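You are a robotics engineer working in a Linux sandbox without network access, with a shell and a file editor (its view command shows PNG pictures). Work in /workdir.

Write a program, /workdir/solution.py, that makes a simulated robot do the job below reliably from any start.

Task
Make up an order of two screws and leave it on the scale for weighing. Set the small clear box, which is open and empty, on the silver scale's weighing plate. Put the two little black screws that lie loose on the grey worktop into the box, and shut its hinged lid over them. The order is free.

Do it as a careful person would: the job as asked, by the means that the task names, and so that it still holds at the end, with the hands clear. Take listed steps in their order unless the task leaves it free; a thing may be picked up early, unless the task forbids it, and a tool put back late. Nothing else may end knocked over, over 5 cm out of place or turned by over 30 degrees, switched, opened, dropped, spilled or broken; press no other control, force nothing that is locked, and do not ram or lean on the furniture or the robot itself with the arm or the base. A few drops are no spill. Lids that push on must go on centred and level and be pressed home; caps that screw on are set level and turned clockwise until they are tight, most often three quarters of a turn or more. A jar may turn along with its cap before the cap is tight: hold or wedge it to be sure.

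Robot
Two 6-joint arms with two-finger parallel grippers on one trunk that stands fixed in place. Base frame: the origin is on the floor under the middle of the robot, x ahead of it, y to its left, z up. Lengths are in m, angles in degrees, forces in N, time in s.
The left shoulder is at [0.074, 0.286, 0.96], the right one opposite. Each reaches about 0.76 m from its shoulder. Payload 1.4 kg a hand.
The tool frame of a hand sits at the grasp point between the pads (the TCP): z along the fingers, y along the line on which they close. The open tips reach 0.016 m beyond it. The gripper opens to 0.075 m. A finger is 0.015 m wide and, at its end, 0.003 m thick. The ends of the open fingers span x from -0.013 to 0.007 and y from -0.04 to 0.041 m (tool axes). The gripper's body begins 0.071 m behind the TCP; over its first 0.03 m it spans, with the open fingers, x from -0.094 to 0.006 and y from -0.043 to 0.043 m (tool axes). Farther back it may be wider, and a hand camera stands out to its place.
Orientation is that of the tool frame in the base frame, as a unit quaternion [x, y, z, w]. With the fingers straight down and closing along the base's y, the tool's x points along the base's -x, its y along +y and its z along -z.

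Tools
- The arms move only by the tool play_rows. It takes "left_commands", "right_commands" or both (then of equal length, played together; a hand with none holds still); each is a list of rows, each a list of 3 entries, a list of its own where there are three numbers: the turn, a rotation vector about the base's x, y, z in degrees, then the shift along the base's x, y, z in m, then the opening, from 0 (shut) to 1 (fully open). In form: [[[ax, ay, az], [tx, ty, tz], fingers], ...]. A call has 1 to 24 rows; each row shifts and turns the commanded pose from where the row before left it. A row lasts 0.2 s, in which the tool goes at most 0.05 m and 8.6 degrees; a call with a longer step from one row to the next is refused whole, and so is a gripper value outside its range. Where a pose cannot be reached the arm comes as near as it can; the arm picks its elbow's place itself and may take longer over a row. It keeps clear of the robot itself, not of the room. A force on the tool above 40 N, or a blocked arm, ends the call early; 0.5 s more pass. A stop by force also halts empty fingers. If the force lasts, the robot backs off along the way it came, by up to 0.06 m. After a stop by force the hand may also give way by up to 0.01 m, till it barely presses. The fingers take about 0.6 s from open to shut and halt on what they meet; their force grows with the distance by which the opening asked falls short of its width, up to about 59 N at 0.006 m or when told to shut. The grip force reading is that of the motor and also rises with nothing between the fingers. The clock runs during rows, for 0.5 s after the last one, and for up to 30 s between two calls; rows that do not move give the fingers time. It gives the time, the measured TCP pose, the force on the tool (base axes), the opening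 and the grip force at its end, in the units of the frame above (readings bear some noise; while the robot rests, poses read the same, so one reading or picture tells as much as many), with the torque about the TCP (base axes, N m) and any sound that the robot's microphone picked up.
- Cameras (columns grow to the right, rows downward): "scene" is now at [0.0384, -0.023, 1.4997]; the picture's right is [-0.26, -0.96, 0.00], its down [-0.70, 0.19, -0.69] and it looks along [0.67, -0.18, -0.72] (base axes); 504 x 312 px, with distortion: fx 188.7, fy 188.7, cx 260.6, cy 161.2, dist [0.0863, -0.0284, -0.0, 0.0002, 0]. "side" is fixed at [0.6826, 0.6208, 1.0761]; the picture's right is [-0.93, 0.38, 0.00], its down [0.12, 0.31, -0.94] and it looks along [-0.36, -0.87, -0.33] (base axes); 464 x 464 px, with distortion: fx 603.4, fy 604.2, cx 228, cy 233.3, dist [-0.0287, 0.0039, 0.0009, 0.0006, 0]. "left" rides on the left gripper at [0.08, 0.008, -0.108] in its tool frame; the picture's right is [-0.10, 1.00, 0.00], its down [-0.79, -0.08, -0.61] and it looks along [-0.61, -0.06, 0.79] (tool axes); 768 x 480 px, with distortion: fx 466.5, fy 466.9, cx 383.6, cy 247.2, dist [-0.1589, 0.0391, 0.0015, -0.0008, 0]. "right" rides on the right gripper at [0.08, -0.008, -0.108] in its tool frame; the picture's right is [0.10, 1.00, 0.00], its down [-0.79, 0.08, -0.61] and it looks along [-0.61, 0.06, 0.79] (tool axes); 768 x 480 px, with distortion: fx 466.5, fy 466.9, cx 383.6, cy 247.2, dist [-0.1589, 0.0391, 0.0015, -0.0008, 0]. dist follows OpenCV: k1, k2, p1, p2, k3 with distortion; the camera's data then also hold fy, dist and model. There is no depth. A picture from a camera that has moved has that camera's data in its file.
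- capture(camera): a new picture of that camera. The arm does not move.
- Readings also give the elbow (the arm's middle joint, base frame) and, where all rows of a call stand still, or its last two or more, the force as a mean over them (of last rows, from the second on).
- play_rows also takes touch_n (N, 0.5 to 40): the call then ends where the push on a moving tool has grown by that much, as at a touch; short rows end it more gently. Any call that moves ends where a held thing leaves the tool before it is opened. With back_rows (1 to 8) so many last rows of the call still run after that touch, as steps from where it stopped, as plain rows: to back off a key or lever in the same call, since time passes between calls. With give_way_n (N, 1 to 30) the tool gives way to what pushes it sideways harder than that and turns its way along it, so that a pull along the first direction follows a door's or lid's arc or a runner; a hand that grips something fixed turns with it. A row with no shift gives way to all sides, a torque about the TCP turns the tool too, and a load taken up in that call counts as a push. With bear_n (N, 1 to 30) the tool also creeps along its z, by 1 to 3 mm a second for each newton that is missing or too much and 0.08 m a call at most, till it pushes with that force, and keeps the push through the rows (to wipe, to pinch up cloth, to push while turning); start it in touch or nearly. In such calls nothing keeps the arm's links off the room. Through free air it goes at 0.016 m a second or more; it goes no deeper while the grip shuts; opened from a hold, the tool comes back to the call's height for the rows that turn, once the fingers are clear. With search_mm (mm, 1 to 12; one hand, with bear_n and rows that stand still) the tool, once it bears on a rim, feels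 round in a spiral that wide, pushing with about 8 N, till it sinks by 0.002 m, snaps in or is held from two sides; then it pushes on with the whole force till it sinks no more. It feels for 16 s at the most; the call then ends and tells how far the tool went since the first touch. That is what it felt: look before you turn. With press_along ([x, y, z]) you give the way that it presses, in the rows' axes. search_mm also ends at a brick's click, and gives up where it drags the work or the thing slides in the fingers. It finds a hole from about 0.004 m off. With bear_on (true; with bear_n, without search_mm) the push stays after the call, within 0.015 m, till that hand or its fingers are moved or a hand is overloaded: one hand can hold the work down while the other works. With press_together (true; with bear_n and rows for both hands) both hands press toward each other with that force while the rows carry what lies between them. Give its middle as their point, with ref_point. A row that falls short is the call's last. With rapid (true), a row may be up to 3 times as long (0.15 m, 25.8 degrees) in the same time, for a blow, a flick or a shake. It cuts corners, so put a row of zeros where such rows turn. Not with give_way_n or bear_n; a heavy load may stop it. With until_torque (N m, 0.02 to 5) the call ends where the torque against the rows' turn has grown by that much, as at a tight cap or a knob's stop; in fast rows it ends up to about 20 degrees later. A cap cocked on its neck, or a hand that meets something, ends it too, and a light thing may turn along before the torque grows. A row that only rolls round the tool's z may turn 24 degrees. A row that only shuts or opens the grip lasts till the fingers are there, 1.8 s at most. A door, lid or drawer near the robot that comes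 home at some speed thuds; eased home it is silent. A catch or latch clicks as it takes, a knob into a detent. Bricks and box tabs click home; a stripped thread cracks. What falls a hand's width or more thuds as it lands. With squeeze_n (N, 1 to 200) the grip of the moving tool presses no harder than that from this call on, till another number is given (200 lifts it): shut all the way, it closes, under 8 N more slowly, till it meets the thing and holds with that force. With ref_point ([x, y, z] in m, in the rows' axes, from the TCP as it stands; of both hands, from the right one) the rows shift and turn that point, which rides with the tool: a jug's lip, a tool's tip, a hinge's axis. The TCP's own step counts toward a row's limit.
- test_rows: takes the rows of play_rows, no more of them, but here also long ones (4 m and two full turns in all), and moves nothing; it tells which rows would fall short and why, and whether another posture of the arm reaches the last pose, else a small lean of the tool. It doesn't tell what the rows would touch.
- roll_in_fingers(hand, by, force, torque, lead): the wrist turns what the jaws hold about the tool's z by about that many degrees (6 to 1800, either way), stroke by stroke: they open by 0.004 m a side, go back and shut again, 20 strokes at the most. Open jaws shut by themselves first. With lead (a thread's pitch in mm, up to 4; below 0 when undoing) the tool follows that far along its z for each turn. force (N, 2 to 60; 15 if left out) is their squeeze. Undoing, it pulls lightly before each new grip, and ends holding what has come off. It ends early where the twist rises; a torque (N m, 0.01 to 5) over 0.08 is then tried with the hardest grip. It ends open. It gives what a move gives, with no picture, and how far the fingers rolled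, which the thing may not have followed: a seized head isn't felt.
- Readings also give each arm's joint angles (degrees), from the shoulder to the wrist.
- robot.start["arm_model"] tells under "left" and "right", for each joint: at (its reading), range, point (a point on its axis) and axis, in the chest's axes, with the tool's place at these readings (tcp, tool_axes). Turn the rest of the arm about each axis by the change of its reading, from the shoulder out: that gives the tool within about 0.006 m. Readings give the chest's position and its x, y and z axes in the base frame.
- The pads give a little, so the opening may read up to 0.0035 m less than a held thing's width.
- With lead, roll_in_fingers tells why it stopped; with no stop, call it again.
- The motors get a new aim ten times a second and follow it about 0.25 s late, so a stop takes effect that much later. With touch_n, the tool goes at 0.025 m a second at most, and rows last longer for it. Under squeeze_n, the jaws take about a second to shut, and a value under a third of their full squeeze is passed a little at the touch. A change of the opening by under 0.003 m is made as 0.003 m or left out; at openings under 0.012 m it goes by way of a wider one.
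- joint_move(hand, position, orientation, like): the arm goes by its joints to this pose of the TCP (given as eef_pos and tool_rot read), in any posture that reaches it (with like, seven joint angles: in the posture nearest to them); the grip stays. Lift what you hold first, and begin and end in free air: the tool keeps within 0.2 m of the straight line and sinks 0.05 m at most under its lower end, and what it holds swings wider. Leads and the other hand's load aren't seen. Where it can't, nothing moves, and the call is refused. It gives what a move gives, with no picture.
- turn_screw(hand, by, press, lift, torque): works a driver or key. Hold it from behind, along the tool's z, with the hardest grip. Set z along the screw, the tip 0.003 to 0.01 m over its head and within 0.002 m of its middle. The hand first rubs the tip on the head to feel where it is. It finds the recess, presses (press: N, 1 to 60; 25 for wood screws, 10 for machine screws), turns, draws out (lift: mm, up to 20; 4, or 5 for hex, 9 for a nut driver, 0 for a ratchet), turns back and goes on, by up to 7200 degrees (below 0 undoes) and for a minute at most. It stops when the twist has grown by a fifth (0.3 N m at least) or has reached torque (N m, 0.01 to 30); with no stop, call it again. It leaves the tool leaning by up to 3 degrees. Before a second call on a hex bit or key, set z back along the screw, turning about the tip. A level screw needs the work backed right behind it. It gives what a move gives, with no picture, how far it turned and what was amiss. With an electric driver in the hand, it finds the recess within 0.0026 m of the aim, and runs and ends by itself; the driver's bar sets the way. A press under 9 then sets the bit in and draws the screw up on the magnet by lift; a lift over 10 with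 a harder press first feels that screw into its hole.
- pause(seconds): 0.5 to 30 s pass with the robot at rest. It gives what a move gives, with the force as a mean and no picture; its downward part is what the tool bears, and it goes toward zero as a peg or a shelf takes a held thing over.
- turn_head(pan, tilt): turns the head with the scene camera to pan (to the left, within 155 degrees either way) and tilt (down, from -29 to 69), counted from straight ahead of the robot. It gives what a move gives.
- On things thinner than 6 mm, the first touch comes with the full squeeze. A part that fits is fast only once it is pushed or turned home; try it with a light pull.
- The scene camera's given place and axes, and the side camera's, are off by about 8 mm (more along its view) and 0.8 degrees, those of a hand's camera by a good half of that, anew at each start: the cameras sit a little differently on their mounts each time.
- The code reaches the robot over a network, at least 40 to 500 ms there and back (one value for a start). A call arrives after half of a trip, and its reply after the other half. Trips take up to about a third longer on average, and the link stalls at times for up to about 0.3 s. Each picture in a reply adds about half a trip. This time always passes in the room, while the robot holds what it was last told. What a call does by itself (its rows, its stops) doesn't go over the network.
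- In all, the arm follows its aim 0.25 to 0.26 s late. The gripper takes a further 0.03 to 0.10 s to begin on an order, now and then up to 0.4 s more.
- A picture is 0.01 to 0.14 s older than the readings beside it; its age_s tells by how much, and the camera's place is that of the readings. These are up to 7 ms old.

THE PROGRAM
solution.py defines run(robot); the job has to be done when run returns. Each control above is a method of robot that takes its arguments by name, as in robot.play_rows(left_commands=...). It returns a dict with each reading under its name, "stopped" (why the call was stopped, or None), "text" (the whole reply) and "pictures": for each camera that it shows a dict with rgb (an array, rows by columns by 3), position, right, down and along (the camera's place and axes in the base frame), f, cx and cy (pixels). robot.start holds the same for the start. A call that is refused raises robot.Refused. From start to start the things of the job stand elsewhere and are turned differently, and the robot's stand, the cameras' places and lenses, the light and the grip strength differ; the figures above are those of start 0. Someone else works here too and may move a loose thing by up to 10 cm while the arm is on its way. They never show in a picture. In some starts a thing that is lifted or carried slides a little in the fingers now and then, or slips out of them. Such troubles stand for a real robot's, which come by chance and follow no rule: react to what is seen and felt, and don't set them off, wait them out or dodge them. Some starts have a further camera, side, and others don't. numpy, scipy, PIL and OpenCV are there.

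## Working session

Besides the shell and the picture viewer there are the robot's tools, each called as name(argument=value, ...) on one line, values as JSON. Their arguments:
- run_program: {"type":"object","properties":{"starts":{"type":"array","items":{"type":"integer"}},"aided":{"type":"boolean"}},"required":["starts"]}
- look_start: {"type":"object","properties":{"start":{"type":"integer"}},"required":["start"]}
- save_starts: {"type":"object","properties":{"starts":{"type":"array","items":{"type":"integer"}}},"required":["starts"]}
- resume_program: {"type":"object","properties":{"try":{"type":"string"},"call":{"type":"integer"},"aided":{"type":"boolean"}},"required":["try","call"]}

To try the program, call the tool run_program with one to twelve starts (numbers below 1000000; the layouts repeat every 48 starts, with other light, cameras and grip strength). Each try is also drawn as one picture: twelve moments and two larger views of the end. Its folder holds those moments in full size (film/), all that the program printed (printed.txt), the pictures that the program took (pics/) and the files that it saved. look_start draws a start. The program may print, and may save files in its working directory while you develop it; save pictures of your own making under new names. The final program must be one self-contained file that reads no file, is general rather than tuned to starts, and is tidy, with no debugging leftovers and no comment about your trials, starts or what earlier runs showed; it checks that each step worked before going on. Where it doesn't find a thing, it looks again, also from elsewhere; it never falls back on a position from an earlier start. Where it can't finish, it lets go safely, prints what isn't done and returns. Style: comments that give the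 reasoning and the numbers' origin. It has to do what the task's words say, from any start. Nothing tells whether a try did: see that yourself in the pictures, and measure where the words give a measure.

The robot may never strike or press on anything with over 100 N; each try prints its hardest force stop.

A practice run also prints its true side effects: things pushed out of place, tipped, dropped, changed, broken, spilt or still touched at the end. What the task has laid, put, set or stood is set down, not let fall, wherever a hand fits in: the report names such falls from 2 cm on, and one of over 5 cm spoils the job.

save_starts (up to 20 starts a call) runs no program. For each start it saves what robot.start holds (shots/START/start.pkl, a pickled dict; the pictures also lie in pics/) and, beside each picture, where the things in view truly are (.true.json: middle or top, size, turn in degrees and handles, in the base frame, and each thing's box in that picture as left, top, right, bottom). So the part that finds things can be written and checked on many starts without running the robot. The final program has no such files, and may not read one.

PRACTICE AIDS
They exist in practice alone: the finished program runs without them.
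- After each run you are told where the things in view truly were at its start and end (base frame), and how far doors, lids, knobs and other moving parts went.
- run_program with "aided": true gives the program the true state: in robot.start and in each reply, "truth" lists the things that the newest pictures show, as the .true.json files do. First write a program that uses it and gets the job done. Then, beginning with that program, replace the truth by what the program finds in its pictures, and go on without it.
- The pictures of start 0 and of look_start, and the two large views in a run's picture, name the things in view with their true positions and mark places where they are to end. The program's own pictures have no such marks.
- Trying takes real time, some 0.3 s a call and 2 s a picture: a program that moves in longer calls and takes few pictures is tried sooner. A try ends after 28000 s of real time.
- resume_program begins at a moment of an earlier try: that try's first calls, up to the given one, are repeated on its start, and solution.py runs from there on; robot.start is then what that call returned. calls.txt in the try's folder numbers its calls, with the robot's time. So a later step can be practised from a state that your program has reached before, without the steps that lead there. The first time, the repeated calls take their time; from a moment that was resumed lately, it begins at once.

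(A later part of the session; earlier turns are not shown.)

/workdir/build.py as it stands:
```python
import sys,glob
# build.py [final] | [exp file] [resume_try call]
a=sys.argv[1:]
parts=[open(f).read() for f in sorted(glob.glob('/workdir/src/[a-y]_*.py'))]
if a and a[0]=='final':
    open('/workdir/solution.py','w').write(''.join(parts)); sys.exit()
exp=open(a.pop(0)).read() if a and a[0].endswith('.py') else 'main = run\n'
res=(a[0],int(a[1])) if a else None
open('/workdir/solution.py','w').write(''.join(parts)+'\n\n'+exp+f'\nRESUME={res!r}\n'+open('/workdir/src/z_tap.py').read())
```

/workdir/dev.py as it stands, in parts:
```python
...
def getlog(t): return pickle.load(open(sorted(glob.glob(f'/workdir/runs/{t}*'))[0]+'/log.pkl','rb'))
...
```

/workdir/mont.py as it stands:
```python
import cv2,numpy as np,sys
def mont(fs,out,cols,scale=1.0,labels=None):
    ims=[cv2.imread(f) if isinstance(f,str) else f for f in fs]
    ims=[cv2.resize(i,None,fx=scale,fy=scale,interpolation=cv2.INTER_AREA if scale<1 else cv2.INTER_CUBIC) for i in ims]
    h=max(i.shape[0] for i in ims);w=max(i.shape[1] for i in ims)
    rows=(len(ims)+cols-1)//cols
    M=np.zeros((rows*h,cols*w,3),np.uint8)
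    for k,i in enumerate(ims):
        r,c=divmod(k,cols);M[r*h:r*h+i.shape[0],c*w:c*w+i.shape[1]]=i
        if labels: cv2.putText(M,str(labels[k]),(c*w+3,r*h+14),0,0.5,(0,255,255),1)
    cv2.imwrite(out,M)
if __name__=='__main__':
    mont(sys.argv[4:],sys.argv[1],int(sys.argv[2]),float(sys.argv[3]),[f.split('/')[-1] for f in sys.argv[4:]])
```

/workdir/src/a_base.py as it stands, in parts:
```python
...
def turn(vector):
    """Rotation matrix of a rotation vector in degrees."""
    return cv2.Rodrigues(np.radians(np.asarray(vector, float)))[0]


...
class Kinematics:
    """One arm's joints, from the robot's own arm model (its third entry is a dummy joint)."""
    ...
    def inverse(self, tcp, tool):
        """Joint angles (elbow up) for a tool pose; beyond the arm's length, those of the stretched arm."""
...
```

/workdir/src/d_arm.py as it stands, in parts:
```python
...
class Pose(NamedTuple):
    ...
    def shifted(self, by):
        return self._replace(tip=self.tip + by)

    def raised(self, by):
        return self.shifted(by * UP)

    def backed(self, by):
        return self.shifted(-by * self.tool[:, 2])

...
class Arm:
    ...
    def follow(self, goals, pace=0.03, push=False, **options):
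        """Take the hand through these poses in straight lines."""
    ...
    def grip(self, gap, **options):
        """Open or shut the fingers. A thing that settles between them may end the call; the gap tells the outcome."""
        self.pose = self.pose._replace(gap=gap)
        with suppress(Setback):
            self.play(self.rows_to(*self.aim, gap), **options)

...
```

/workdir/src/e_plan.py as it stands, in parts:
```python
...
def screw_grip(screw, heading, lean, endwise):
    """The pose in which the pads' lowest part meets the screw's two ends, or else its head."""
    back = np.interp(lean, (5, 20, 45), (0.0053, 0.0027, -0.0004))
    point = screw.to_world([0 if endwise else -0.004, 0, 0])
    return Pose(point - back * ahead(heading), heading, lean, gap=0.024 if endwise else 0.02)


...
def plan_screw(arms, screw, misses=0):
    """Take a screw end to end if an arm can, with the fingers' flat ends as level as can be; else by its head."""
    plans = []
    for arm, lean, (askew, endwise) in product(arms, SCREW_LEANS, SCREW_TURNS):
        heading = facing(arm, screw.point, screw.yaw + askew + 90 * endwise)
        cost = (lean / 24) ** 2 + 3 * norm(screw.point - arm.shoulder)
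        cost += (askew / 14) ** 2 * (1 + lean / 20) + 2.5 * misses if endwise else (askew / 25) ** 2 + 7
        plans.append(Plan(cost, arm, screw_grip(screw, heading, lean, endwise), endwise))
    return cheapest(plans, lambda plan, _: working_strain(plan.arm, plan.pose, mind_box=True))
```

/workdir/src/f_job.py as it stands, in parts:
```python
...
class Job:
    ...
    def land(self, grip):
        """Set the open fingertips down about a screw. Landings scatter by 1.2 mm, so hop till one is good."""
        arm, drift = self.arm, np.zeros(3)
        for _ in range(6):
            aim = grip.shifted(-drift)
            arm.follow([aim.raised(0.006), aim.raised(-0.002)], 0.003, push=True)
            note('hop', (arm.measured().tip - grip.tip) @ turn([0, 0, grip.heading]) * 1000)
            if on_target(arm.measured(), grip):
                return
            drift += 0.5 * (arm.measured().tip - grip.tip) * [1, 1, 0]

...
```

```bash
cd /workdir && python3 - <<'E'
exec(open('/workdir/dev.py').read())
for t in ('041_start141','041_start93'):
  L=getlog(t); K=Kinematics(L[0][2]['arm_model']['left'],np.array(L[0][2]['chest position']))
  aim=np.array(L[0][2]['left_eef_pos']); T=Rotation.from_quat(L[0][2]['left_tool_rot']).as_matrix()
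  for k,(n,kw,r) in enumerate(L):
    el=[]
    for row in kw.get('left_commands',[]):
        aim=aim+row[1]; T=turn(row[0])@T; el.append(K.inverse(aim,T)[2])
    if k>15 and n!='capture': print(k,n[:4],len(el),'aim el',np.round(el[::max(1,len(el)//5)]+el[-1:]),'read el',r['left_joint angles'][3],'d',((np.array(r['left_eef_pos'])-aim)*1000).round(1),'F',np.round(r['left_contact_force']))
print(L[-1][2]['text'][:600])
E
```

```text
16 play 23 aim el [105. 102.  97.  90.  79.  63.  50.] read el 51.1 d [0.5 3.4 9.9] F [ 5. -1.  0.]
18 play 9 aim el [48. 46. 44. 43. 41. 40. 38. 37. 35. 35.] read el 35.6 d [1.7 2.5 7.3] F [-1.  1.  1.]
19 paus 0 aim el [] read el 35.7 d [1.5 2.4 7. ] F [-3. -0.  1.]
20 play 7 aim el [34. 33. 31. 30. 32. 32. 32. 32.] read el 31.9 d [ 4.9  1.6 17.8] F [-5.  1.  4.]
21 paus 0 aim el [] read el 31.9 d [ 4.9  1.6 17.8] F [-6.  1.  4.]
22 play 16 aim el [31. 28. 24. 26. 26. 27. 27.] read el 25.0 d [ 2.9 -1.  13.1] F [-8.  2.  2.]
23 paus 0 aim el [] read el 24.2 d [ 6.1 -1.3 18.5] F [ 3. -0.  3.]
24 play 19 aim el [26. 30. 33. 35. 33. 32. 31. 31.] read el 26.8 d [ 3.9  0.7 10. ] F [3. 0. 4.]
25 paus 0 aim el [] read el 26.8 d [ 3.9  0.7 10.1] F [ 3. -0.  2.]
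26 play 10 aim el [25. 23. 20. 23. 23. 24.] read el 26.0 d [15.6 -2.2 30.5] F [-12.   2.   4.]
27 play 24 aim el [26. 26. 26. 26. 26. 26. 26.] read el 27.1 d [1.1 0.4 2.9] F [-5.  1.  0.]
28 play 9 aim el [25. 25. 25. 25. 25. 25. 25. 25. 25. 25.] read el 23.3 d [ 7.3 -1.1 10.4] F [ 8. -2.  1.]
29 play 9 aim el [25. 25. 26. 26. 27. 27. 28. 28. 28. 28.] read el 31.2 d [-1.5  1.3 -0.5] F [-13.   3.   2.]
30 play 11 aim el [30. 30. 30. 29. 29. 29. 29.] read el 30.5 d [ 2.8 -1.9 10.1] F [ 5. -1.  2.]
31 play 5 aim el [30. 31. 31. 32. 32. 32.] read el 34.2 d [ 6.5 -1.8 11.4] F [-10.   2.   1.]
32 play 5 aim el [33. 33. 32. 32. 32. 32.] read el 33.7 d [ 2.2 -0.8  9.7] F [-2.  0.  3.]
33 paus 0 aim el [] read el 33.7 d [ 2.1 -0.8  9.7] F [-2.  0.  2.]
34 play 8 aim el [31. 30. 29. 27. 26. 28. 28. 28. 28.] read el 29.4 d [ 4.   0.7 18.5] F [ 2. -0.  3.]
35 paus 0 aim el [] read el 29.4 d [ 3.9  0.6 18.1] F [-4.  2.  5.]
36 play 16 aim el [29. 28. 27. 29. 30. 30. 30.] read el 31.1 d [ 4.  -1.5 18.1] F [-0.  1.  3.]
37 paus 0 aim el [] read el 31.1 d [ 3.9 -1.5 17.8] F [-7.  2.  3.]
38 play 16 aim el [31. 33. 33. 31. 29. 28. 28.] read el 29.5 d [ 2.3  0.4 11.8] F [2. 0. 2.]
39 paus 0 aim el [] read el 29.6 d [ 2.1  0.5 11.5] F [3. 0. 2.]
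40 play 13 aim el [27. 24. 20. 17. 14. 14. 14. 14.] read el 16.7 d [ 1.  -1.   0.8] F [ 3. -1. -3.]
16 play 23 aim el [104. 101.  96.  89.  78.  62.  50.] read el 49.5 d [0.  1.2 5.6] F [-10.   2.   1.]
18 play 9 aim el [48. 46. 44. 43. 41. 39. 38. 36. 35. 35.] read el 34.3 d [2.1 1.1 6.4] F [ 9. -2. -0.]
19 paus 0 aim el [] read el 34.4 d [1.7 0.9 5.8] F [-1. -0.  1.]
20 play 5 aim el [32. 30. 32. 32. 32. 32.] read el 32.2 d [ 4.2  0.6 14.2] F [2. 0. 2.]
21 paus 0 aim el [] read el 32.2 d [ 4.2  0.6 14. ] F [-2.  0.  2.]
22 play 15 aim el [30. 27. 26. 26. 26. 27.] read el 25.6 d [ 6.6 -0.9 14.4] F [-6.  1.  2.]
23 paus 0 aim el [] read el 25.6 d [ 6.6 -0.9 14.4] F [-4.  1.  2.]
24 play 20 aim el [27. 31. 34. 33. 32. 31.] read el 31.1 d [ 2.2  0.9 10.7] F [-1.  1.  1.]
25 paus 0 aim el [] read el 31.2 d [ 2.1  0.8 10.4] F [-1. -0.  1.]
26 play 10 aim el [29. 25. 21. 23. 23. 24.] read el 23.4 d [ 9.4  0.5 12. ] F [-5.  1.  2.]
time_s: 60.1
left_eef_pos: [0.7094, 0.1525, 0.7867]
left_tool_rot: [0.204, 0.904, -0.085, 0.366]
left_contact_force: [-4.8, 0.9, 1.8]
left_ft_torque: [-0.07, -0.1, -0.01]
left_finger_gap: 0.0244
left_finger_force: 0.1
left_joint angles: [10.9, 81.9, 0.0, 23.4, 31.5, 79.7, -10.4]
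left_elbow: [0.3359, 0.2472, 0.9972]
right_eef_pos: [0.2848, -0.2989, 0.9744]
right_tool_rot: [0.002, 1.0, 0.0, -0.002]
right_contact_force: [-0.1, 0.4, -0.2]
right_ft_torque: [-0.04, 0.0, -0.02]
right_finger_gap: 0.0092
right_finger_force: 0.0
right_joint angles: [0.2, -0.5, 0.0, 106.4, 74.4, 90.0, 0.4]
right_elbow: [
```

```bash
cd /workdir && python3 - <<'E'
p='src/e_plan.py'; s=open(p).read()
s=s.replace("np.interp(lean, (5, 20, 45), (0.0053, 0.0027, -0.0004))","np.interp(lean, (5, 20, 34, 45), (0.0053, 0.0027, 0.0008, -0.0015))")
s=s.replace("(1 + lean / 20) + 2.5 * misses if endwise else (askew / 25) ** 2 + 7","(1 + lean / 20) if endwise else (askew / 25) ** 2 + 7 - 3 * min(misses, 3)")
open(p,'w').write(s)
p='src/f_job.py'; s=open(p).read()
s=s.replace('''        for _ in range(6):
            aim = grip.shifted(-drift)
            arm.follow([aim.raised(0.006), aim.raised(-0.002)], 0.003, push=True)''','''        for _ in range(6):
            aim = grip.shifted(-drift)
            arm.follow([aim.backed(0.0065), aim.raised(-0.002)], 0.003, push=True)''')
open(p,'w').write(s)
E
grep -n "backed(0.0065)" src/f_job.py
```

```text
322:            arm.follow([aim.backed(0.0065), aim.raised(-0.002)], 0.003, push=True)
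```

```bash
cd /workdir && sed -i 's/arm.follow(\[aim.backed(0.0065), aim.raised(-0.002)\]/arm.follow([aim.raised(0.006), aim.raised(-0.002)]/' src/f_job.py && python3 build.py && ls runs/040_start127 runs/040_start127/film | tr '\n' ' '; cat runs/040_start127/printed.txt | cut -c1-200
```

```text
runs/040_start127: calls.txt film film.png log.pkl notes.txt pics printed.txt solution.py  runs/040_start127/film: 00_0s.png 01_12s.png 02_37s.png 03_53s.png 04_65s.png 05_75s.png 06_93s.png 07_109s.png 08_122s.png 09_141s.png 10_158s.png 11_175s.png #21 the box isn't where it was
```

run_program(starts=[49,52,53,54,58,59,61,62,63,64])

```text
start 49: the program ran to its end; ended at 139 s after 87 calls; force stops 0; side effects: none; picture: runs/042_start49/film.png
truly, at the start (base frame, m): clear screw box middle [0.586, -0.057, 0.785], turned -160.0 degrees; kitchen scale pan top [0.578, 0.089, 0.798], turned -90.0 degrees; motor screw middle [0.537, -0.197, 0.783], turned -89.0 degrees; screw box top [0.586, -0.057, 0.784], turned -160.0 degrees; motor screw middle [0.547, 0.21, 0.783], turned -28.0 degrees; screw box lid middle [0.597, -0.088, 0.8], turned to 150.0 degrees (shut 0.0, open 150.0); kitchen scale tare button middle [0.474, 0.034, 0.799], slid to -0.0 (shut 0.0, open 0.002); kitchen scale middle [0.56, 0.089, 0.789], turned -90.0 degrees; top drawer middle [0.611, 0.01, 0.668], slid to 0.0 (shut 0.0, open 0.365)
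truly, at the end (base frame, m): clear screw box middle [0.578, 0.081, 0.803], turned -133.0 degrees; kitchen scale pan top [0.578, 0.089, 0.798], turned -90.0 degrees; motor screw middle [0.575, 0.076, 0.805], turned -67.0 degrees; screw box top [0.578, 0.081, 0.802], turned -133.0 degrees; motor screw middle [0.584, 0.09, 0.805], turned -119.0 degrees; screw box lid middle [0.578, 0.081, 0.81], turned to 0.0 degrees (shut 0.0, open 150.0); bench brush middle [0.35, 0.59, 0.764], turned -80.0 degrees; kitchen scale tare button middle [0.474, 0.034, 0.799], slid to -0.0 (shut 0.0, open 0.002); test button middle [0.513, 0.543, 0.771], slid to -0.0 (shut 0.0, open 0.003); kitchen scale middle [0.56, 0.089, 0.789], turned -90.0 degrees; cell tester middle [0.5, 0.57, 0.765], turned -99.0 degrees
truly, parts that move: screw box lid turns from 0 (shut) to 150 (open) degrees: 150 at the start, 0 to 150 on the way, 0 at the end; kitchen scale tare button slides from 0 (shut) to 2 (open) mm: -0 at the start, -0 to -0 on the way, -0 at the end; top drawer slides from 0 (shut) to 365 (open) mm: 0 at the start, 0 to 0 on the way, 0 at the end; test button slides from 0 (shut) to 3 (open) mm: -0 at the start, -0 to -0 on the way, -0 at the end; middle right parts cabinet drawer slides from 0 (shut) to 125 (open) mm: 0 at the start, 0 to 0 on the way, 0 at the end; top right parts cabinet drawer slides from 0 (shut) to 125 (open) mm: 0 at the start, 0 to 0 on the way, 0 at the end; bottom right parts cabinet drawer slides from 0 (shut) to 125 (open) mm: 0 at the start, 0 to 0 on the way, 0 at the end; middle third parts cabinet drawer slides from 0 (shut) to 125 (open) mm: 0 at the start, 0 to 0 on the way, 0 at the end

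start 52: the program ran to its end; ended at 142 s after 82 calls; force stops 0; side effects: none; picture: runs/042_start52/film.png
truly, at the start (base frame, m): clear screw box middle [0.587, -0.064, 0.785], turned 20.0 degrees; kitchen scale pan top [0.478, 0.088, 0.798], turned -90.0 degrees; motor screw middle [0.41, -0.116, 0.783], turned -87.0 degrees; screw box top [0.587, -0.064, 0.784], turned 20.0 degrees; motor screw middle [0.332, 0.225, 0.783], turned 129.0 degrees; screw box lid middle [0.576, -0.034, 0.8], turned to 150.0 degrees (shut 0.0, open 150.0); kitchen scale tare button middle [0.374, 0.033, 0.799], slid to -0.0 (shut 0.0, open 0.002); kitchen scale middle [0.46, 0.088, 0.789], turned -90.0 degrees; motor screw middle [0.688, 0.155, 0.892], turned -70.0 degrees; top drawer middle [0.511, 0.01, 0.668], slid to 0.0 (shut 0.0, open 0.365); top left parts cabinet drawer middle [0.715, 0.155, 1.015], slid to 0.0 (shut 0.0, open 0.125); top right parts cabinet drawer middle [0.715, -0.136, 1.015], slid to 0.0 (shut 0.0, open 0.125); top second parts cabinet drawer middle [0.715, 0.058, 1.015], slid to 0.0 (shut 0.0, open 0.125); middle left parts cabinet drawer middle [0.715, 0.155, 0.917], slid to 0.0 (shut 0.0, open 0.125); middle right parts cabinet drawer middle [0.715, -0.136, 0.917], slid to 0.0 (shut 0.0, open 0.125); middle second parts cabinet drawer middle [0.715, 0.058, 0.917], slid to 0.0 (shut 0.0, open 0.125)
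truly, at the end (base frame, m): clear screw box middle [0.467, 0.1, 0.803], turned 44.0 degrees; kitchen scale pan top [0.478, 0.088, 0.798], turned -90.0 degrees; motor screw middle [0.459, 0.087, 0.805], turned -48.0 degrees; screw box top [0.467, 0.1, 0.802], turned 44.0 degrees; motor screw middle [0.48, 0.103, 0.805], turned 66.0 degrees; screw box lid middle [0.468, 0.099, 0.81], turned to -0.0 degrees (shut 0.0, open 150.0); kitchen scale middle [0.46, 0.088, 0.789], turned -90.0 degrees; kitchen scale tare button middle [0.374, 0.033, 0.799], slid to -0.0 (shut 0.0, open 0.002); sprung minus contact middle [0.368, 0.549, 0.776], slid to -0.0 (shut 0.0, open 0.005); test button middle [0.413, 0.543, 0.771], slid to -0.0 (shut 0.0, open 0.003); steel parts dish middle [0.545, 0.45, 0.767], turned -90.0 degrees; cell tester middle [0.4, 0.57, 0.765], turned -99.0 degrees; bench brush middle [0.25, 0.59, 0.764], turned -80.0 degrees; motor screw middle [0.688, 0.155, 0.892], turned -70.0 degrees; aa battery middle [0.5, 0.616, 0.757], turned -18.0 degrees; top left parts cabinet drawer middle [0.715, 0.155, 1.015], slid to 0.0 (shut 0.0, open 0.125)
truly, parts that move: screw box lid turns from 0 (shut) to 150 (open) degrees: 150 at the start, 0 to 150 on the way, -0 at the end; kitchen scale tare button slides from 0 (shut) to 2 (open) mm: -0 at the start, -0 to -0 on the way, -0 at the end; top drawer slides from 0 (shut) to 365 (open) mm: 0 at the start, 0 to 0 on the way, 0 at the end; top left parts cabinet drawer slides from 0 (shut) to 125 (open) mm: 0 at the start, 0 to 0 on the way, 0 at the end; top right parts cabinet drawer slides from 0 (shut) to 125 (open) mm: 0 at the start, 0 to 0 on the way, 0 at the end; top second parts cabinet drawer slides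 from 0 (shut) to 125 (open) mm: 0 at the start, 0 to 0 on the way, 0 at the end; middle left parts cabinet drawer slides from 0 (shut) to 125 (open) mm: 0 at the start, 0 to 0 on the way, 0 at the end; middle right parts cabinet drawer slides from 0 (shut) to 125 (open) mm: 0 at the start, 0 to 0 on the way, 0 at the end

start 53: the program ran to its end; ended at 652 s after 224 calls; force stops 0; side effects: none; picture: runs/042_start53/film.png
truly, at the start (base frame, m): clear screw box middle [0.58, -0.126, 0.785], turned 130.0 degrees; kitchen scale pan top [0.528, 0.079, 0.798], turned -90.0 degrees; motor screw middle [0.46, -0.05, 0.783], turned -42.0 degrees; screw box top [0.58, -0.126, 0.784], turned 130.0 degrees; motor screw middle [0.534, 0.198, 0.783], turned -138.0 degrees; screw box lid middle [0.555, -0.147, 0.8], turned to 150.0 degrees (shut 0.0, open 150.0); kitchen scale tare button middle [0.424, 0.024, 0.799], slid to -0.0 (shut 0.0, open 0.002); kitchen scale middle [0.51, 0.079, 0.789], turned -90.0 degrees; top drawer middle [0.561, 0.01, 0.668], slid to 0.0 (shut 0.0, open 0.365)
truly, at the end (base frame, m): clear screw box middle [0.517, -0.186, 0.785], turned 131.0 degrees; kitchen scale pan top [0.528, 0.079, 0.798], turned -90.0 degrees; motor screw middle [0.46, -0.05, 0.783], turned -42.0 degrees; screw box top [0.517, -0.186, 0.784], turned 131.0 degrees; motor screw middle [0.534, 0.198, 0.783], turned -138.0 degrees; screw box lid middle [0.492, -0.207, 0.8], turned to 150.0 degrees (shut 0.0, open 150.0); kitchen scale tare button middle [0.424, 0.024, 0.799], slid to -0.0 (shut 0.0, open 0.002); bench brush middle [0.3, 0.59, 0.764], turned -80.0 degrees; kitchen scale middle [0.51, 0.079, 0.789], turned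 -90.0 degrees; cell tester middle [0.45, 0.57, 0.765], turned -99.0 degrees; steel parts dish middle [0.595, 0.45, 0.767], turned -90.0 degrees
truly, parts that move: screw box lid turns from 0 (shut) to 150 (open) degrees: 150 at the start, 150 to 150 on the way, 150 at the end; kitchen scale tare button slides from 0 (shut) to 2 (open) mm: -0 at the start, -0 to -0 on the way, -0 at the end; top drawer slides from 0 (shut) to 365 (open) mm: 0 at the start, 0 to 0 on the way, 0 at the end; top right parts cabinet drawer slides from 0 (shut) to 125 (open) mm: 0 at the start, 0 to 0 on the way, 0 at the end; middle right parts cabinet drawer slides from 0 (shut) to 125 (open) mm: 0 at the start, 0 to 0 on the way, 0 at the end; bottom right parts cabinet drawer slides from 0 (shut) to 125 (open) mm: 0 at the start, 0 to 0 on the way, 0 at the end; middle third parts cabinet drawer slides from 0 (shut) to 125 (open) mm: 0 at the start, 0 to 0 on the way, 0 at the end; top third parts cabinet drawer slides from 0 (shut) to 125 (open) mm: 0 at the start, 0 to 0 on the way, 0 at the end
#17 the box isn't where it was
#25 the box isn't where it was
#40 the box isn't where it was
#55 the box isn't where it was
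#70 the box isn't where it was
#85 the box isn't where it was
#100 the box isn't where it was
#115 the box isn't where it was
#130 the box isn't where it was
#145 the box isn't where it was
#160 the box isn't where it was
#175 the box isn't where it was
#190 the box isn't where it was
#205 the box isn't where it was
#220 the box isn't where it was
Stopped, as too many steps went wrong. Not done: set the box on the scale; put both screws in; shut the lid.

start 54: the program ran to its end; ended at 325 s after 161 calls; force stops 0; side effects: none; picture: runs/042_start54/film.png
truly, at the start (base frame, m): clear screw box middle [0.574, -0.136, 0.785], turned -157.0 degrees; kitchen scale pan top [0.566, 0.06, 0.798], turned -90.0 degrees; motor screw middle [0.483, -0.097, 0.783], turned -149.0 degrees; screw box top [0.574, -0.136, 0.784], turned -157.0 degrees; motor screw middle [0.407, 0.296, 0.783], turned -40.0 degrees; screw box lid middle [0.587, -0.166, 0.8], turned to 150.0 degrees (shut 0.0, open 150.0); kitchen scale tare button middle [0.462, 0.005, 0.799], slid to -0.0 (shut 0.0, open 0.002); kitchen scale middle [0.548, 0.06, 0.789], turned -90.0 degrees; top drawer middle [0.561, 0.06, 0.668], slid to 0.0 (shut 0.0, open 0.365); top second parts cabinet drawer middle [0.765, 0.108, 1.015], slid to 0.0 (shut 0.0, open 0.125)
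truly, at the end (base frame, m): clear screw box middle [0.552, 0.044, 0.803], turned -142.0 degrees; kitchen scale pan top [0.566, 0.06, 0.798], turned -90.0 degrees; motor screw middle [0.541, 0.038, 0.805], turned -62.0 degrees; screw box top [0.552, 0.044, 0.802], turned -142.0 degrees; motor screw middle [0.562, 0.052, 0.805], turned -126.0 degrees; screw box lid middle [0.551, 0.045, 0.81], turned to -0.0 degrees (shut 0.0, open 150.0); kitchen scale tare button middle [0.462, 0.005, 0.799], slid to -0.0 (shut 0.0, open 0.002); kitchen scale middle [0.548, 0.06, 0.789], turned -90.0 degrees; bench brush middle [0.3, 0.64, 0.764], turned -80.0 degrees; cell tester middle [0.45, 0.62, 0.765], turned -99.0 degrees; steel parts dish middle [0.595, 0.5, 0.767], turned -90.0 degrees
truly, parts that move: screw box lid turns from 0 (shut) to 150 (open) degrees: 150 at the start, 0 to 150 on the way, -0 at the end; kitchen scale tare button slides from 0 (shut) to 2 (open) mm: -0 at the start, -0 to -0 on the way, -0 at the end; top drawer slides from 0 (shut) to 365 (open) mm: 0 at the start, 0 to 0 on the way, 0 at the end; top second parts cabinet drawer slides from 0 (shut) to 125 (open) mm: 0 at the start, 0 to 0 on the way, 0 at the end; top right parts cabinet drawer slides from 0 (shut) to 125 (open) mm: 0 at the start, 0 to 0 on the way, 0 at the end; middle right parts cabinet drawer slides from 0 (shut) to 125 (open) mm: 0 at the start, 0 to 0 on the way, 0 at the end; bottom right parts cabinet drawer slides from 0 (shut) to 125 (open) mm: 0 at the start, 0 to 0 on the way, 0 at the end; middle third parts cabinet drawer slides from 0 (shut) to 125 (open) mm: 0 at the start, 0 to 0 on the way, 0 at the end
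#73 the screw has left the fingers

start 58: the program ran to its end; ended at 125 s after 81 calls; force stops 0; side effects: none; picture: runs/042_start58/film.png
truly, at the start (base frame, m): clear screw box middle [0.599, -0.069, 0.785], turned 114.0 degrees; kitchen scale pan top [0.528, 0.081, 0.798], turned -90.0 degrees; motor screw middle [0.458, -0.036, 0.783], turned -143.0 degrees; screw box top [0.599, -0.069, 0.784], turned 114.0 degrees; motor screw middle [0.433, 0.245, 0.783], turned 10.0 degrees; screw box lid middle [0.569, -0.082, 0.8], turned to 150.0 degrees (shut 0.0, open 150.0); kitchen scale tare button middle [0.424, 0.026, 0.799], slid to -0.0 (shut 0.0, open 0.002); kitchen scale middle [0.51, 0.081, 0.789], turned -90.0 degrees; top drawer middle [0.561, 0.01, 0.668], slid to 0.0 (shut 0.0, open 0.365)
truly, at the end (base frame, m): clear screw box middle [0.52, 0.063, 0.803], turned 151.0 degrees; kitchen scale pan top [0.528, 0.081, 0.798], turned -90.0 degrees; motor screw middle [0.509, 0.068, 0.804], turned -36.0 degrees; screw box top [0.52, 0.063, 0.802], turned 151.0 degrees; motor screw middle [0.533, 0.06, 0.805], turned 63.0 degrees; screw box lid middle [0.52, 0.064, 0.81], turned to -0.0 degrees (shut 0.0, open 150.0); bench brush middle [0.3, 0.59, 0.764], turned -80.0 degrees; test button middle [0.463, 0.543, 0.771], slid to -0.0 (shut 0.0, open 0.003); kitchen scale tare button middle [0.424, 0.026, 0.799], slid to -0.0 (shut 0.0, open 0.002); cell tester middle [0.45, 0.57, 0.765], turned -99.0 degrees; kitchen scale middle [0.51, 0.081, 0.789], turned -90.0 degrees; steel parts dish middle [0.595, 0.45, 0.767], turned -90.0 degrees; aa battery middle [0.544, 0.55, 0.757], turned -70.0 degrees; battery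 tin middle [0.1, 0.67, 0.775], turned -90.0 degrees
truly, parts that move: screw box lid turns from 0 (shut) to 150 (open) degrees: 150 at the start, 0 to 150 on the way, -0 at the end; kitchen scale tare button slides from 0 (shut) to 2 (open) mm: -0 at the start, -0 to -0 on the way, -0 at the end; top drawer slides from 0 (shut) to 365 (open) mm: 0 at the start, 0 to 0 on the way, 0 at the end; test button slides from 0 (shut) to 3 (open) mm: -0 at the start, -0 to -0 on the way, -0 at the end; top right parts cabinet drawer slides from 0 (shut) to 125 (open) mm: 0 at the start, 0 to 0 on the way, 0 at the end; middle right parts cabinet drawer slides from 0 (shut) to 125 (open) mm: 0 at the start, 0 to 0 on the way, 0 at the end; bottom right parts cabinet drawer slides from 0 (shut) to 125 (open) mm: 0 at the start, 0 to 0 on the way, 0 at the end; middle third parts cabinet drawer slides from 0 (shut) to 125 (open) mm: 0 at the start, 0 to 0 on the way, 0 at the end

start 59: the program ran to its end; ended at 155 s after 86 calls; force stops 0; side effects: none; picture: runs/042_start59/film.png
truly, at the start (base frame, m): clear screw box middle [0.512, -0.121, 0.785], turned -75.0 degrees; kitchen scale pan top [0.538, 0.01, 0.798], turned -90.0 degrees; motor screw middle [0.507, -0.211, 0.783], turned -79.0 degrees; screw box top [0.512, -0.121, 0.784], turned -75.0 degrees; motor screw middle [0.471, 0.223, 0.783], turned 169.0 degrees; screw box lid middle [0.543, -0.113, 0.8], turned to 150.0 degrees (shut 0.0, open 150.0); kitchen scale tare button middle [0.434, -0.045, 0.799], slid to -0.0 (shut 0.0, open 0.002); kitchen scale middle [0.52, 0.01, 0.789], turned -90.0 degrees; top drawer middle [0.611, 0.01, 0.668], slid to 0.0 (shut 0.0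, open 0.365)
truly, at the end (base frame, m): clear screw box middle [0.532, 0.027, 0.803], turned 29.0 degrees; kitchen scale pan top [0.538, 0.01, 0.798], turned -90.0 degrees; motor screw middle [0.544, 0.026, 0.805], turned -77.0 degrees; screw box top [0.532, 0.027, 0.802], turned 29.0 degrees; motor screw middle [0.52, 0.017, 0.804], turned -115.0 degrees; screw box lid middle [0.532, 0.026, 0.81], turned to -0.0 degrees (shut 0.0, open 150.0); kitchen scale tare button middle [0.434, -0.045, 0.799], slid to -0.0 (shut 0.0, open 0.002); bench brush middle [0.35, 0.59, 0.764], turned -80.0 degrees; cell tester middle [0.5, 0.57, 0.765], turned -99.0 degrees; kitchen scale middle [0.52, 0.01, 0.789], turned -90.0 degrees; steel parts dish middle [0.645, 0.45, 0.767], turned -90.0 degrees; battery tin middle [0.15, 0.67, 0.775], turned -90.0 degrees
truly, parts that move: screw box lid turns from 0 (shut) to 150 (open) degrees: 150 at the start, 0 to 150 on the way, -0 at the end; kitchen scale tare button slides from 0 (shut) to 2 (open) mm: -0 at the start, -0 to -0 on the way, -0 at the end; top drawer slides from 0 (shut) to 365 (open) mm: 0 at the start, 0 to 0 on the way, 0 at the end; middle right parts cabinet drawer slides from 0 (shut) to 125 (open) mm: 0 at the start, 0 to 0 on the way, 0 at the end; top right parts cabinet drawer slides from 0 (shut) to 125 (open) mm: 0 at the start, 0 to 0 on the way, 0 at the end; bottom right parts cabinet drawer slides from 0 (shut) to 125 (open) mm: 0 at the start, 0 to 0 on the way, 0 at the end; middle third parts cabinet drawer slides from 0 (shut) to 125 (open) mm: 0 at the start, 0 to 0 on the way, 0 at the end; top third parts cabinet drawer slides from 0 (shut) to 125 (open) mm: 0 at the start, 0 to 0 on the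 way, 0 at the end
#17 the box isn't where it was

start 61: the program ran to its end; ended at 156 s after 91 calls; force stops 0; side effects: none; picture: runs/042_start61/film.png
truly, at the start (base frame, m): clear screw box middle [0.595, -0.194, 0.785], turned 91.0 degrees; kitchen scale pan top [0.568, 0.01, 0.798], turned -90.0 degrees; motor screw middle [0.386, -0.139, 0.783], turned -147.0 degrees; screw box top [0.595, -0.194, 0.784], turned 91.0 degrees; motor screw middle [0.397, 0.228, 0.783], turned 67.0 degrees; screw box lid middle [0.563, -0.195, 0.8], turned to 150.0 degrees (shut 0.0, open 150.0); kitchen scale tare button middle [0.464, -0.045, 0.799], slid to -0.0 (shut 0.0, open 0.002); kitchen scale middle [0.55, 0.01, 0.789], turned -90.0 degrees; top drawer middle [0.561, 0.01, 0.668], slid to 0.0 (shut 0.0, open 0.365)
truly, at the end (base frame, m): clear screw box middle [0.561, -0.008, 0.803], turned 151.0 degrees; kitchen scale pan top [0.568, 0.01, 0.798], turned -90.0 degrees; motor screw middle [0.548, -0.007, 0.804], turned -38.0 degrees; screw box top [0.561, -0.008, 0.802], turned 151.0 degrees; motor screw middle [0.571, -0.009, 0.805], turned 68.0 degrees; screw box lid middle [0.561, -0.007, 0.81], turned to 0.0 degrees (shut 0.0, open 150.0); kitchen scale tare button middle [0.464, -0.045, 0.799], slid to -0.0 (shut 0.0, open 0.002); bench brush middle [0.3, 0.59, 0.764], turned -80.0 degrees; cell tester middle [0.45, 0.57, 0.765], turned -99.0 degrees; steel parts dish middle [0.595, 0.45, 0.767], turned -90.0 degrees; aa battery middle [0.544, 0.55, 0.757], turned -70.0 degrees; kitchen scale middle [0.55, 0.01, 0.789], turned -90.0 degrees
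truly, parts that move: screw box lid turns from 0 (shut) to 150 (open) degrees: 150 at the start, 0 to 150 on the way, 0 at the end; kitchen scale tare button slides from 0 (shut) to 2 (open) mm: -0 at the start, -0 to -0 on the way, -0 at the end; top drawer slides from 0 (shut) to 365 (open) mm: 0 at the start, 0 to 0 on the way, 0 at the end; top right parts cabinet drawer slides from 0 (shut) to 125 (open) mm: 0 at the start, 0 to 0 on the way, 0 at the end; middle right parts cabinet drawer slides from 0 (shut) to 125 (open) mm: 0 at the start, 0 to 0 on the way, 0 at the end; bottom right parts cabinet drawer slides from 0 (shut) to 125 (open) mm: 0 at the start, 0 to 0 on the way, 0 at the end; middle third parts cabinet drawer slides from 0 (shut) to 125 (open) mm: 0 at the start, 0 to 0 on the way, 0 at the end; top third parts cabinet drawer slides from 0 (shut) to 125 (open) mm: 0 at the start, 0 to 0 on the way, 0 at the end

start 62: the program ran to its end; ended at 195 s after 107 calls; force stops 0; side effects: none; picture: runs/042_start62/film.png
truly, at the start (base frame, m): clear screw box middle [0.529, -0.14, 0.785], turned 155.0 degrees; kitchen scale pan top [0.547, 0.01, 0.798], turned -90.0 degrees; motor screw middle [0.488, -0.209, 0.783], turned 69.0 degrees; screw box top [0.529, -0.14, 0.784], turned 155.0 degrees; motor screw middle [0.528, 0.127, 0.783], turned 144.0 degrees; screw box lid middle [0.515, -0.169, 0.8], turned to 150.0 degrees (shut 0.0, open 150.0); kitchen scale tare button middle [0.443, -0.045, 0.799], slid to -0.0 (shut 0.0, open 0.002); kitchen scale middle [0.529, 0.01, 0.789], turned -90.0 degrees
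truly, at the end (base frame, m): clear screw box middle [0.562, -0.006, 0.803], turned -153.0 degrees; kitchen scale pan top [0.547, 0.01, 0.798], turned -90.0 degrees; motor screw middle [0.569, 0.002, 0.804], turned -51.0 degrees; screw box top [0.562, -0.006, 0.802], turned -153.0 degrees; motor screw middle [0.556, -0.011, 0.804], turned 65.0 degrees; screw box lid middle [0.562, -0.006, 0.81], turned to -0.0 degrees (shut 0.0, open 150.0); kitchen scale tare button middle [0.443, -0.045, 0.799], slid to -0.0 (shut 0.0, open 0.002); sprung minus contact middle [0.468, 0.549, 0.776], slid to -0.0 (shut 0.0, open 0.005); bench brush middle [0.35, 0.59, 0.764], turned -80.0 degrees; cell tester middle [0.5, 0.57, 0.765], turned -99.0 degrees; kitchen scale middle [0.529, 0.01, 0.789], turned -90.0 degrees; steel parts dish middle [0.645, 0.45, 0.767], turned -90.0 degrees; aa battery middle [0.594, 0.55, 0.757], turned -70.0 degrees
truly, parts that move: screw box lid turns from 0 (shut) to 150 (open) degrees: 150 at the start, 0 to 150 on the way, -0 at the end; kitchen scale tare button slides from 0 (shut) to 2 (open) mm: -0 at the start, -0 to -0 on the way, -0 at the end; sprung minus contact slides from 0 (shut) to 5 (open) mm: -0 at the start, -0 to -0 on the way, -0 at the end; top drawer slides from 0 (shut) to 365 (open) mm: 0 at the start, 0 to 0 on the way, 0 at the end; middle right parts cabinet drawer slides from 0 (shut) to 125 (open) mm: 0 at the start, 0 to 0 on the way, 0 at the end; top right parts cabinet drawer slides from 0 (shut) to 125 (open) mm: 0 at the start, 0 to 0 on the way, 0 at the end; bottom right parts cabinet drawer slides from 0 (shut) to 125 (open) mm: 0 at the start, 0 to 0 on the way, 0 at the end; middle third parts cabinet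 drawer slides from 0 (shut) to 125 (open) mm: 0 at the start, 0 to 0 on the way, 0 at the end
#41 stopped in row 11 (right hand): the held thing left the tool; the comm

start 63: the program ran to its end; ended at 157 s after 92 calls; force stops 0; side effects: none; picture: runs/042_start63/film.png
truly, at the start (base frame, m): clear screw box middle [0.623, -0.045, 0.785], turned 70.0 degrees; kitchen scale pan top [0.578, 0.097, 0.798], turned -90.0 degrees; motor screw middle [0.472, -0.095, 0.783], turned 77.0 degrees; screw box top [0.623, -0.045, 0.784], turned 70.0 degrees; motor screw middle [0.524, 0.245, 0.783], turned 139.0 degrees; screw box lid middle [0.593, -0.034, 0.8], turned to 150.0 degrees (shut 0.0, open 150.0); kitchen scale tare button middle [0.474, 0.042, 0.799], slid to -0.0 (shut 0.0, open 0.002); kitchen scale middle [0.56, 0.097, 0.789], turned -90.0 degrees
truly, at the end (base frame, m): clear screw box middle [0.557, 0.065, 0.803], turned 134.0 degrees; kitchen scale pan top [0.578, 0.097, 0.798], turned -90.0 degrees; motor screw middle [0.552, 0.076, 0.805], turned 121.0 degrees; screw box top [0.557, 0.065, 0.802], turned 134.0 degrees; motor screw middle [0.569, 0.06, 0.805], turned 68.0 degrees; screw box lid middle [0.558, 0.065, 0.81], turned to -0.0 degrees (shut 0.0, open 150.0); kitchen scale tare button middle [0.474, 0.042, 0.799], slid to -0.0 (shut 0.0, open 0.002); kitchen scale middle [0.56, 0.097, 0.789], turned -90.0 degrees; sprung minus contact middle [0.468, 0.599, 0.776], slid to -0.0 (shut 0.0, open 0.005); bench brush middle [0.35, 0.64, 0.764], turned -80.0 degrees; test button middle [0.513, 0.593, 0.771], slid to -0.0 (shut 0.0, open 0.003); cell tester middle [0.5, 0.62, 0.765], turned -99.0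 degrees
truly, parts that move: screw box lid turns from 0 (shut) to 150 (open) degrees: 150 at the start, 0 to 150 on the way, -0 at the end; kitchen scale tare button slides from 0 (shut) to 2 (open) mm: -0 at the start, -0 to -0 on the way, -0 at the end; sprung minus contact slides from 0 (shut) to 5 (open) mm: -0 at the start, -0 to -0 on the way, -0 at the end; test button slides from 0 (shut) to 3 (open) mm: -0 at the start, -0 to -0 on the way, -0 at the end; middle right parts cabinet drawer slides from 0 (shut) to 125 (open) mm: 0 at the start, 0 to 0 on the way, 0 at the end; top right parts cabinet drawer slides from 0 (shut) to 125 (open) mm: 0 at the start, 0 to 0 on the way, 0 at the end; top drawer slides from 0 (shut) to 365 (open) mm: 0 at the start, 0 to 0 on the way, 0 at the end; bottom right parts cabinet drawer slides from 0 (shut) to 125 (open) mm: 0 at the start, 0 to 0 on the way, 0 at the end
#34 the screw isn't where it was

start 64: the program ran to its end; ended at 127 s after 80 calls; force stops 0; side effects: none; picture: runs/042_start64/film.png
truly, at the start (base frame, m): clear screw box middle [0.442, 0.009, 0.785], turned -7.0 degrees; kitchen scale pan top [0.478, 0.137, 0.798], turned -90.0 degrees; motor screw middle [0.433, -0.106, 0.783], turned 150.0 degrees; screw box top [0.442, 0.009, 0.784], turned -7.0 degrees; motor screw middle [0.489, 0.267, 0.783], turned -27.0 degrees; screw box lid middle [0.446, 0.041, 0.8], turned to 150.0 degrees (shut 0.0, open 150.0); kitchen scale tare button middle [0.374, 0.082, 0.799], slid to -0.0 (shut 0.0, open 0.002); kitchen scale middle [0.46, 0.137, 0.789], turned -90.0 degrees; top drawer middle [0.511, 0.06, 0.668], slid to 0.0 (shut 0.0, open 0.365); top left parts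 cabinet drawer middle [0.715, 0.206, 1.015], slid to 0.0 (shut 0.0, open 0.125); top second parts cabinet drawer middle [0.715, 0.109, 1.015], slid to 0.0 (shut 0.0, open 0.125); middle left parts cabinet drawer middle [0.715, 0.206, 0.917], slid to 0.0 (shut 0.0, open 0.125); middle second parts cabinet drawer middle [0.715, 0.109, 0.917], slid to 0.0 (shut 0.0, open 0.125); small servo middle [0.697, 0.204, 0.806], turned -80.0 degrees
truly, at the end (base frame, m): clear screw box middle [0.485, 0.14, 0.803], turned -19.0 degrees; kitchen scale pan top [0.478, 0.137, 0.798], turned -90.0 degrees; motor screw middle [0.477, 0.151, 0.804], turned 160.0 degrees; screw box top [0.485, 0.14, 0.802], turned -19.0 degrees; motor screw middle [0.493, 0.13, 0.805], turned -112.0 degrees; screw box lid middle [0.485, 0.139, 0.81], turned to 0.0 degrees (shut 0.0, open 150.0); kitchen scale tare button middle [0.374, 0.082, 0.799], slid to -0.0 (shut 0.0, open 0.002); kitchen scale middle [0.46, 0.137, 0.789], turned -90.0 degrees; cell tester middle [0.4, 0.62, 0.765], turned -99.0 degrees; bench brush middle [0.25, 0.64, 0.764], turned -80.0 degrees; top left parts cabinet drawer middle [0.715, 0.206, 1.015], slid to 0.0 (shut 0.0, open 0.125); middle left parts cabinet drawer middle [0.715, 0.206, 0.917], slid to 0.0 (shut 0.0, open 0.125); aa battery middle [0.494, 0.6, 0.757], turned -70.0 degrees; top drawer middle [0.511, 0.06, 0.668], slid to 0.0 (shut 0.0, open 0.365); small servo middle [0.697, 0.204, 0.806], turned -80.0 degrees; bottom left parts cabinet drawer middle [0.715, 0.206, 0.82], slid to 0.0 (shut 0.0, open 0.125)
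truly, parts that move: screw box lid turns from 0 (shut) to 150 (open) degrees: 150 at the start, 0 to 150 on the way, 0 at the end; kitchen scale tare button slides from 0 (shut) to 2 (open) mm: -0 at the start, -0 to -0 on the way, -0 at the end; top drawer slides from 0 (shut) to 365 (open) mm: 0 at the start, 0 to 0 on the way, 0 at the end; top left parts cabinet drawer slides from 0 (shut) to 125 (open) mm: 0 at the start, 0 to 0 on the way, 0 at the end; top second parts cabinet drawer slides from 0 (shut) to 125 (open) mm: 0 at the start, 0 to 0 on the way, 0 at the end; middle left parts cabinet drawer slides from 0 (shut) to 125 (open) mm: 0 at the start, 0 to 0 on the way, 0 at the end; middle second parts cabinet drawer slides from 0 (shut) to 125 (open) mm: 0 at the start, 0 to 0 on the way, 0 at the end; top right parts cabinet drawer slides from 0 (shut) to 125 (open) mm: 0 at the start, 0 to 0 on the way, 0 at the end
```

```bash
cd /workdir && cat > nn.sh <<'E'
#!/bin/bash
# nn.sh TRY lo hi
sed 's/ F \[[^]]*\]//; s/  */ /g; s/\[ /[/g' /workdir/runs/$1*/notes.txt | cut -c1-${4:-150} | awk -F'[# ]' -v lo=$2 -v hi=$3 '$2>=lo && $2<=hi'
E
chmod +x nn.sh; ./nn.sh 042_start53 14 42 190; echo; ./nn.sh 042_start54 60 140 110| grep -v "hop\|inside $"; echo; ./nn.sh 042_start62 34 62 120 | grep -v hop
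```

```text
#14 tips 0.79 
#15 spot_box (0.5894,-0.1211,130.8; 0.62) (0.5895,-0.1211,130.7; 0.62) 
#15 [563, 484, 747, 476, 302, 800] scale (0.5166,0.0843,1.0; 0.60) cab (0.7027,0.0123,0.8; 0.00) box (0.5894,-0.1211,130.8; 0.62) scr (0.4678,-0.0463,-40.0; 0.97) (0.5393,0.2037,-135.0; 0.97
#15 stand (0.5346,0.0846,150.0; 0.00) carry <1.1 right [567. -100. 786.] h41 l34 b0 0.0018> 
#17 look r 190 [-0.3 -1.2 0.4] 
#17 box (0.6058,-0.1225,141.9; 0.19) 150.0 
#17 SETBACK the box isn't where it was 
#21 look r 335 [-0.6 2.1 0.9] 
#21 spot_box (0.6523,0.2574,-177.7; 0.47) (0.6478,0.2575,-178.5; 0.46) 
#21 stand (0.5346,0.0846,165.0; 0.00) carry <1.8 left [630. 273. 786.] h2 l40 b0 0.0018> 
#25 look l 135 [-0.8 1. 1.2] 
#25 box (0.6453,0.2511,-178.7; 0.19) 150.0 
#25 SETBACK the box isn't where it was 
#28 look l 196 [-0.7 1. 0.4] 
#28 spot_box (0.5842,0.1599,2.3; 0.10) (0.5964,0.1466,-87.8; 0.10) 
#30 look l 182 [-0.9 0.6 1. ] 
#30 spot_box (0.5980,0.0847,-88.4; 0.14) (0.5968,0.1452,-88.3; 0.13) 
#32 look l 189 [-0.9 0.1 0.5] 
#32 spot_box (0.5815,0.0007,12.3; 0.20) (0.6106,0.0098,37.3; 0.19) 
#34 look l 367 [-0.2 -0.3 1.1] 
#34 spot_box (0.5991,0.0411,-89.0; 0.16) (0.5994,0.0354,-96.0; 0.13) 
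#37 look r 236 [-0.4 0.2 0.2] 
#37 spot_box (0.6348,0.2583,-169.3; 0.45) (0.6378,0.2582,178.5; 0.44) 
#37 stand (0.5346,0.0846,165.0; 0.00) carry <1.1 left [629. 274. 786.] h11 l40 b0 0.0018> 
#40 look l 160 [-1.2 -0.4 1. ] 
#40 box (0.6222,0.2476,-179.9; 0.21) 150.0 
#40 SETBACK the box isn't where it was 

#60 look l 199 [-0.5 -0.4 0.5] 
#60 miss [-2.5 0.9 2.2] 
#62 look l 198 [-0.7 -1.5 0.8] 
#62 miss [-2.2 1.3 2.2] 
#64 look l 203 [-0.4 -1.4 0.7] 
#64 miss [-1. 1.4 2.2] 
#65 shut [-0.9 -1. 2.1] gap 0.0122 2.3 
#68 look l 223 [0.4 1.4 -0.2] 
#68 box (0.5429,0.0761,-137.4; 0.61) 150.0 
#68 inside (0.5352,0.0658,-55.0; 0.91) 
#73 in [-2. 2.7 -0.8] gap 0.0081 0.1 
#73 SETBACK the screw has left the fingers 
#78 look r 99 [-0.8 -2.7 0.7] 
#78 box (0.5428,0.0754,-138.4; 0.68) 150.0 
#78 inside (0.5351,0.0656,-55.0; 0.94) 
#81 look l 459 [-0.1 0.5 0.3] 
#81 inside (0.5346,0.0649,-50.0; 0.91) 
#84 look r 441 [-0.7 -0.4 -0.1] 
#84 inside (0.5353,0.0654,-55.0; 0.87) 
#87 look l 456 [-0.1 0.3 0.6] 
#87 inside (0.5349,0.0646,-55.0; 0.91) 
#90 look r 454 [-1. -1.3 0.3] 
#90 inside (0.5355,0.0655,-55.0; 0.91) 
#93 look l 276 [-0.2 0.5 0.2] 
#96 look r 317 [-0.6 -1.2 1. ] 
#96 inside (0.5336,0.0646,105.0; 0.81) 
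#99 look l 519 [-0.1 0.3 0. ] 
#102 look r 239 [-1. -1.1 -0. ] 
#102 inside (0.5357,0.0651,-55.0; 0.92) 
#105 look l 392 [-0.6 0.2 0.7] 
#105 inside (0.5344,0.0650,-55.0; 0.87) 
#108 look r 572 [-1.5 -0.4 1.1] 
#108 inside (0.5349,0.0644,-60.0; 0.89) 
#111 look l 402 [-0.4 -0.1 -1.9] 
#111 inside (0.5344,0.0645,-35.0; 0.77) 
#113 look l 146 [-0.5 -2.3 0.7] 
#116 look r 205 [-0.9 -1.5 2.1] 
#116 inside (0.5314,0.0699,-60.0; 0.75) 
#119 look l 320 [-0.2 0.8 -1. ] 
#121 look l 557 [-0.3 -1.3 0.5] 
#121 inside (0.5351,0.0646,-55.0; 0.82) 
#121 screw (0.3992,0.3095,-40.0; 0.97) <1.2 left [396. 305. 780.] h50 l5 b0 True> 
#123 look l 332 [-0.4 -1.8 1. ] 
#123 seen (0.3995,0.3095,-40.0; 0.95) 
#126 look l 217 [-0.3 -1. 1. ] 
#126 miss [-1.1 -0. 2.2] 
#127 shut [0.4 -0.9 2.1] gap 0.0104 7.6 
#130 look l 408 [0. 1.1 0.8] 
#130 box (0.5430,0.0742,-137.6; 0.63) 150.0 
#130 inside (0.5354,0.0640,-55.0; 0.92) 
#133 in [0.7 1.7 -0.1] gap 0.0107 6.5 
#137 look l 401 [-1.1 0.2 -0.9] 
#137 box (0.5430,0.0740,-137.6; 0.57) 150.0 
#137 inside (0.5355,0.0644,-55.0; 0.91) (0.5526,0.0804,-115.0; 0.86) 
#137 fold <0.7 right [552. 61. 798.] h42 l34 b0 > 
#140 look r 211 [-0.5 -2.4 0.9] 
#140 box (0.5433,0.0748,-138.2; 0.67) 150.0 
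#140 inside (0.5537,0.0825,-115.0; 0.87) (0.5355,0.0653,-55.0; 0.86) 

#38 look r 154 [-1.8 1.5 0.2] 
#38 miss [0.5 0.3 2.9] 
#39 shut [1.3 1.2 3.1] gap 0.0103 32.9 
#41 !! stopped in row 11 (right hand): the held thing left the tool; the commanded pose is now the measured one heard: t
#41 SETBACK stopped in row 11 (right hand): the held thing left the tool; the commanded pose is now the measured one 
#43 screw (0.5097,0.1232,145.0; 0.95) <1.6 left [507. 119. 780.] h55 l5 b0 True> 
#46 look l 167 [0.4 0.4 0.2] 
#46 seen (0.5094,0.1238,145.0; 0.93) 
#49 look l 132 [0.5 0.5 0.7] 
#49 miss [0.6 -1.5 2.2] 
#50 shut [1. -0.2 1.9] gap 0.0107 7.3 
#53 look l 264 [0.4 1.1 -1.2] 
#53 box (0.5296,0.0038,-151.7; 0.56) 150.0 
#53 inside 
#58 in [1.7 1.3 -2. ] gap 0.0106 5.7 
#62 look l 272 [-0.3 0.7 -1.1] 
#62 box (0.5305,0.0035,-150.4; 0.59) 150.0 
#62 inside (0.5213,-0.0031,55.0; 0.92) 
```

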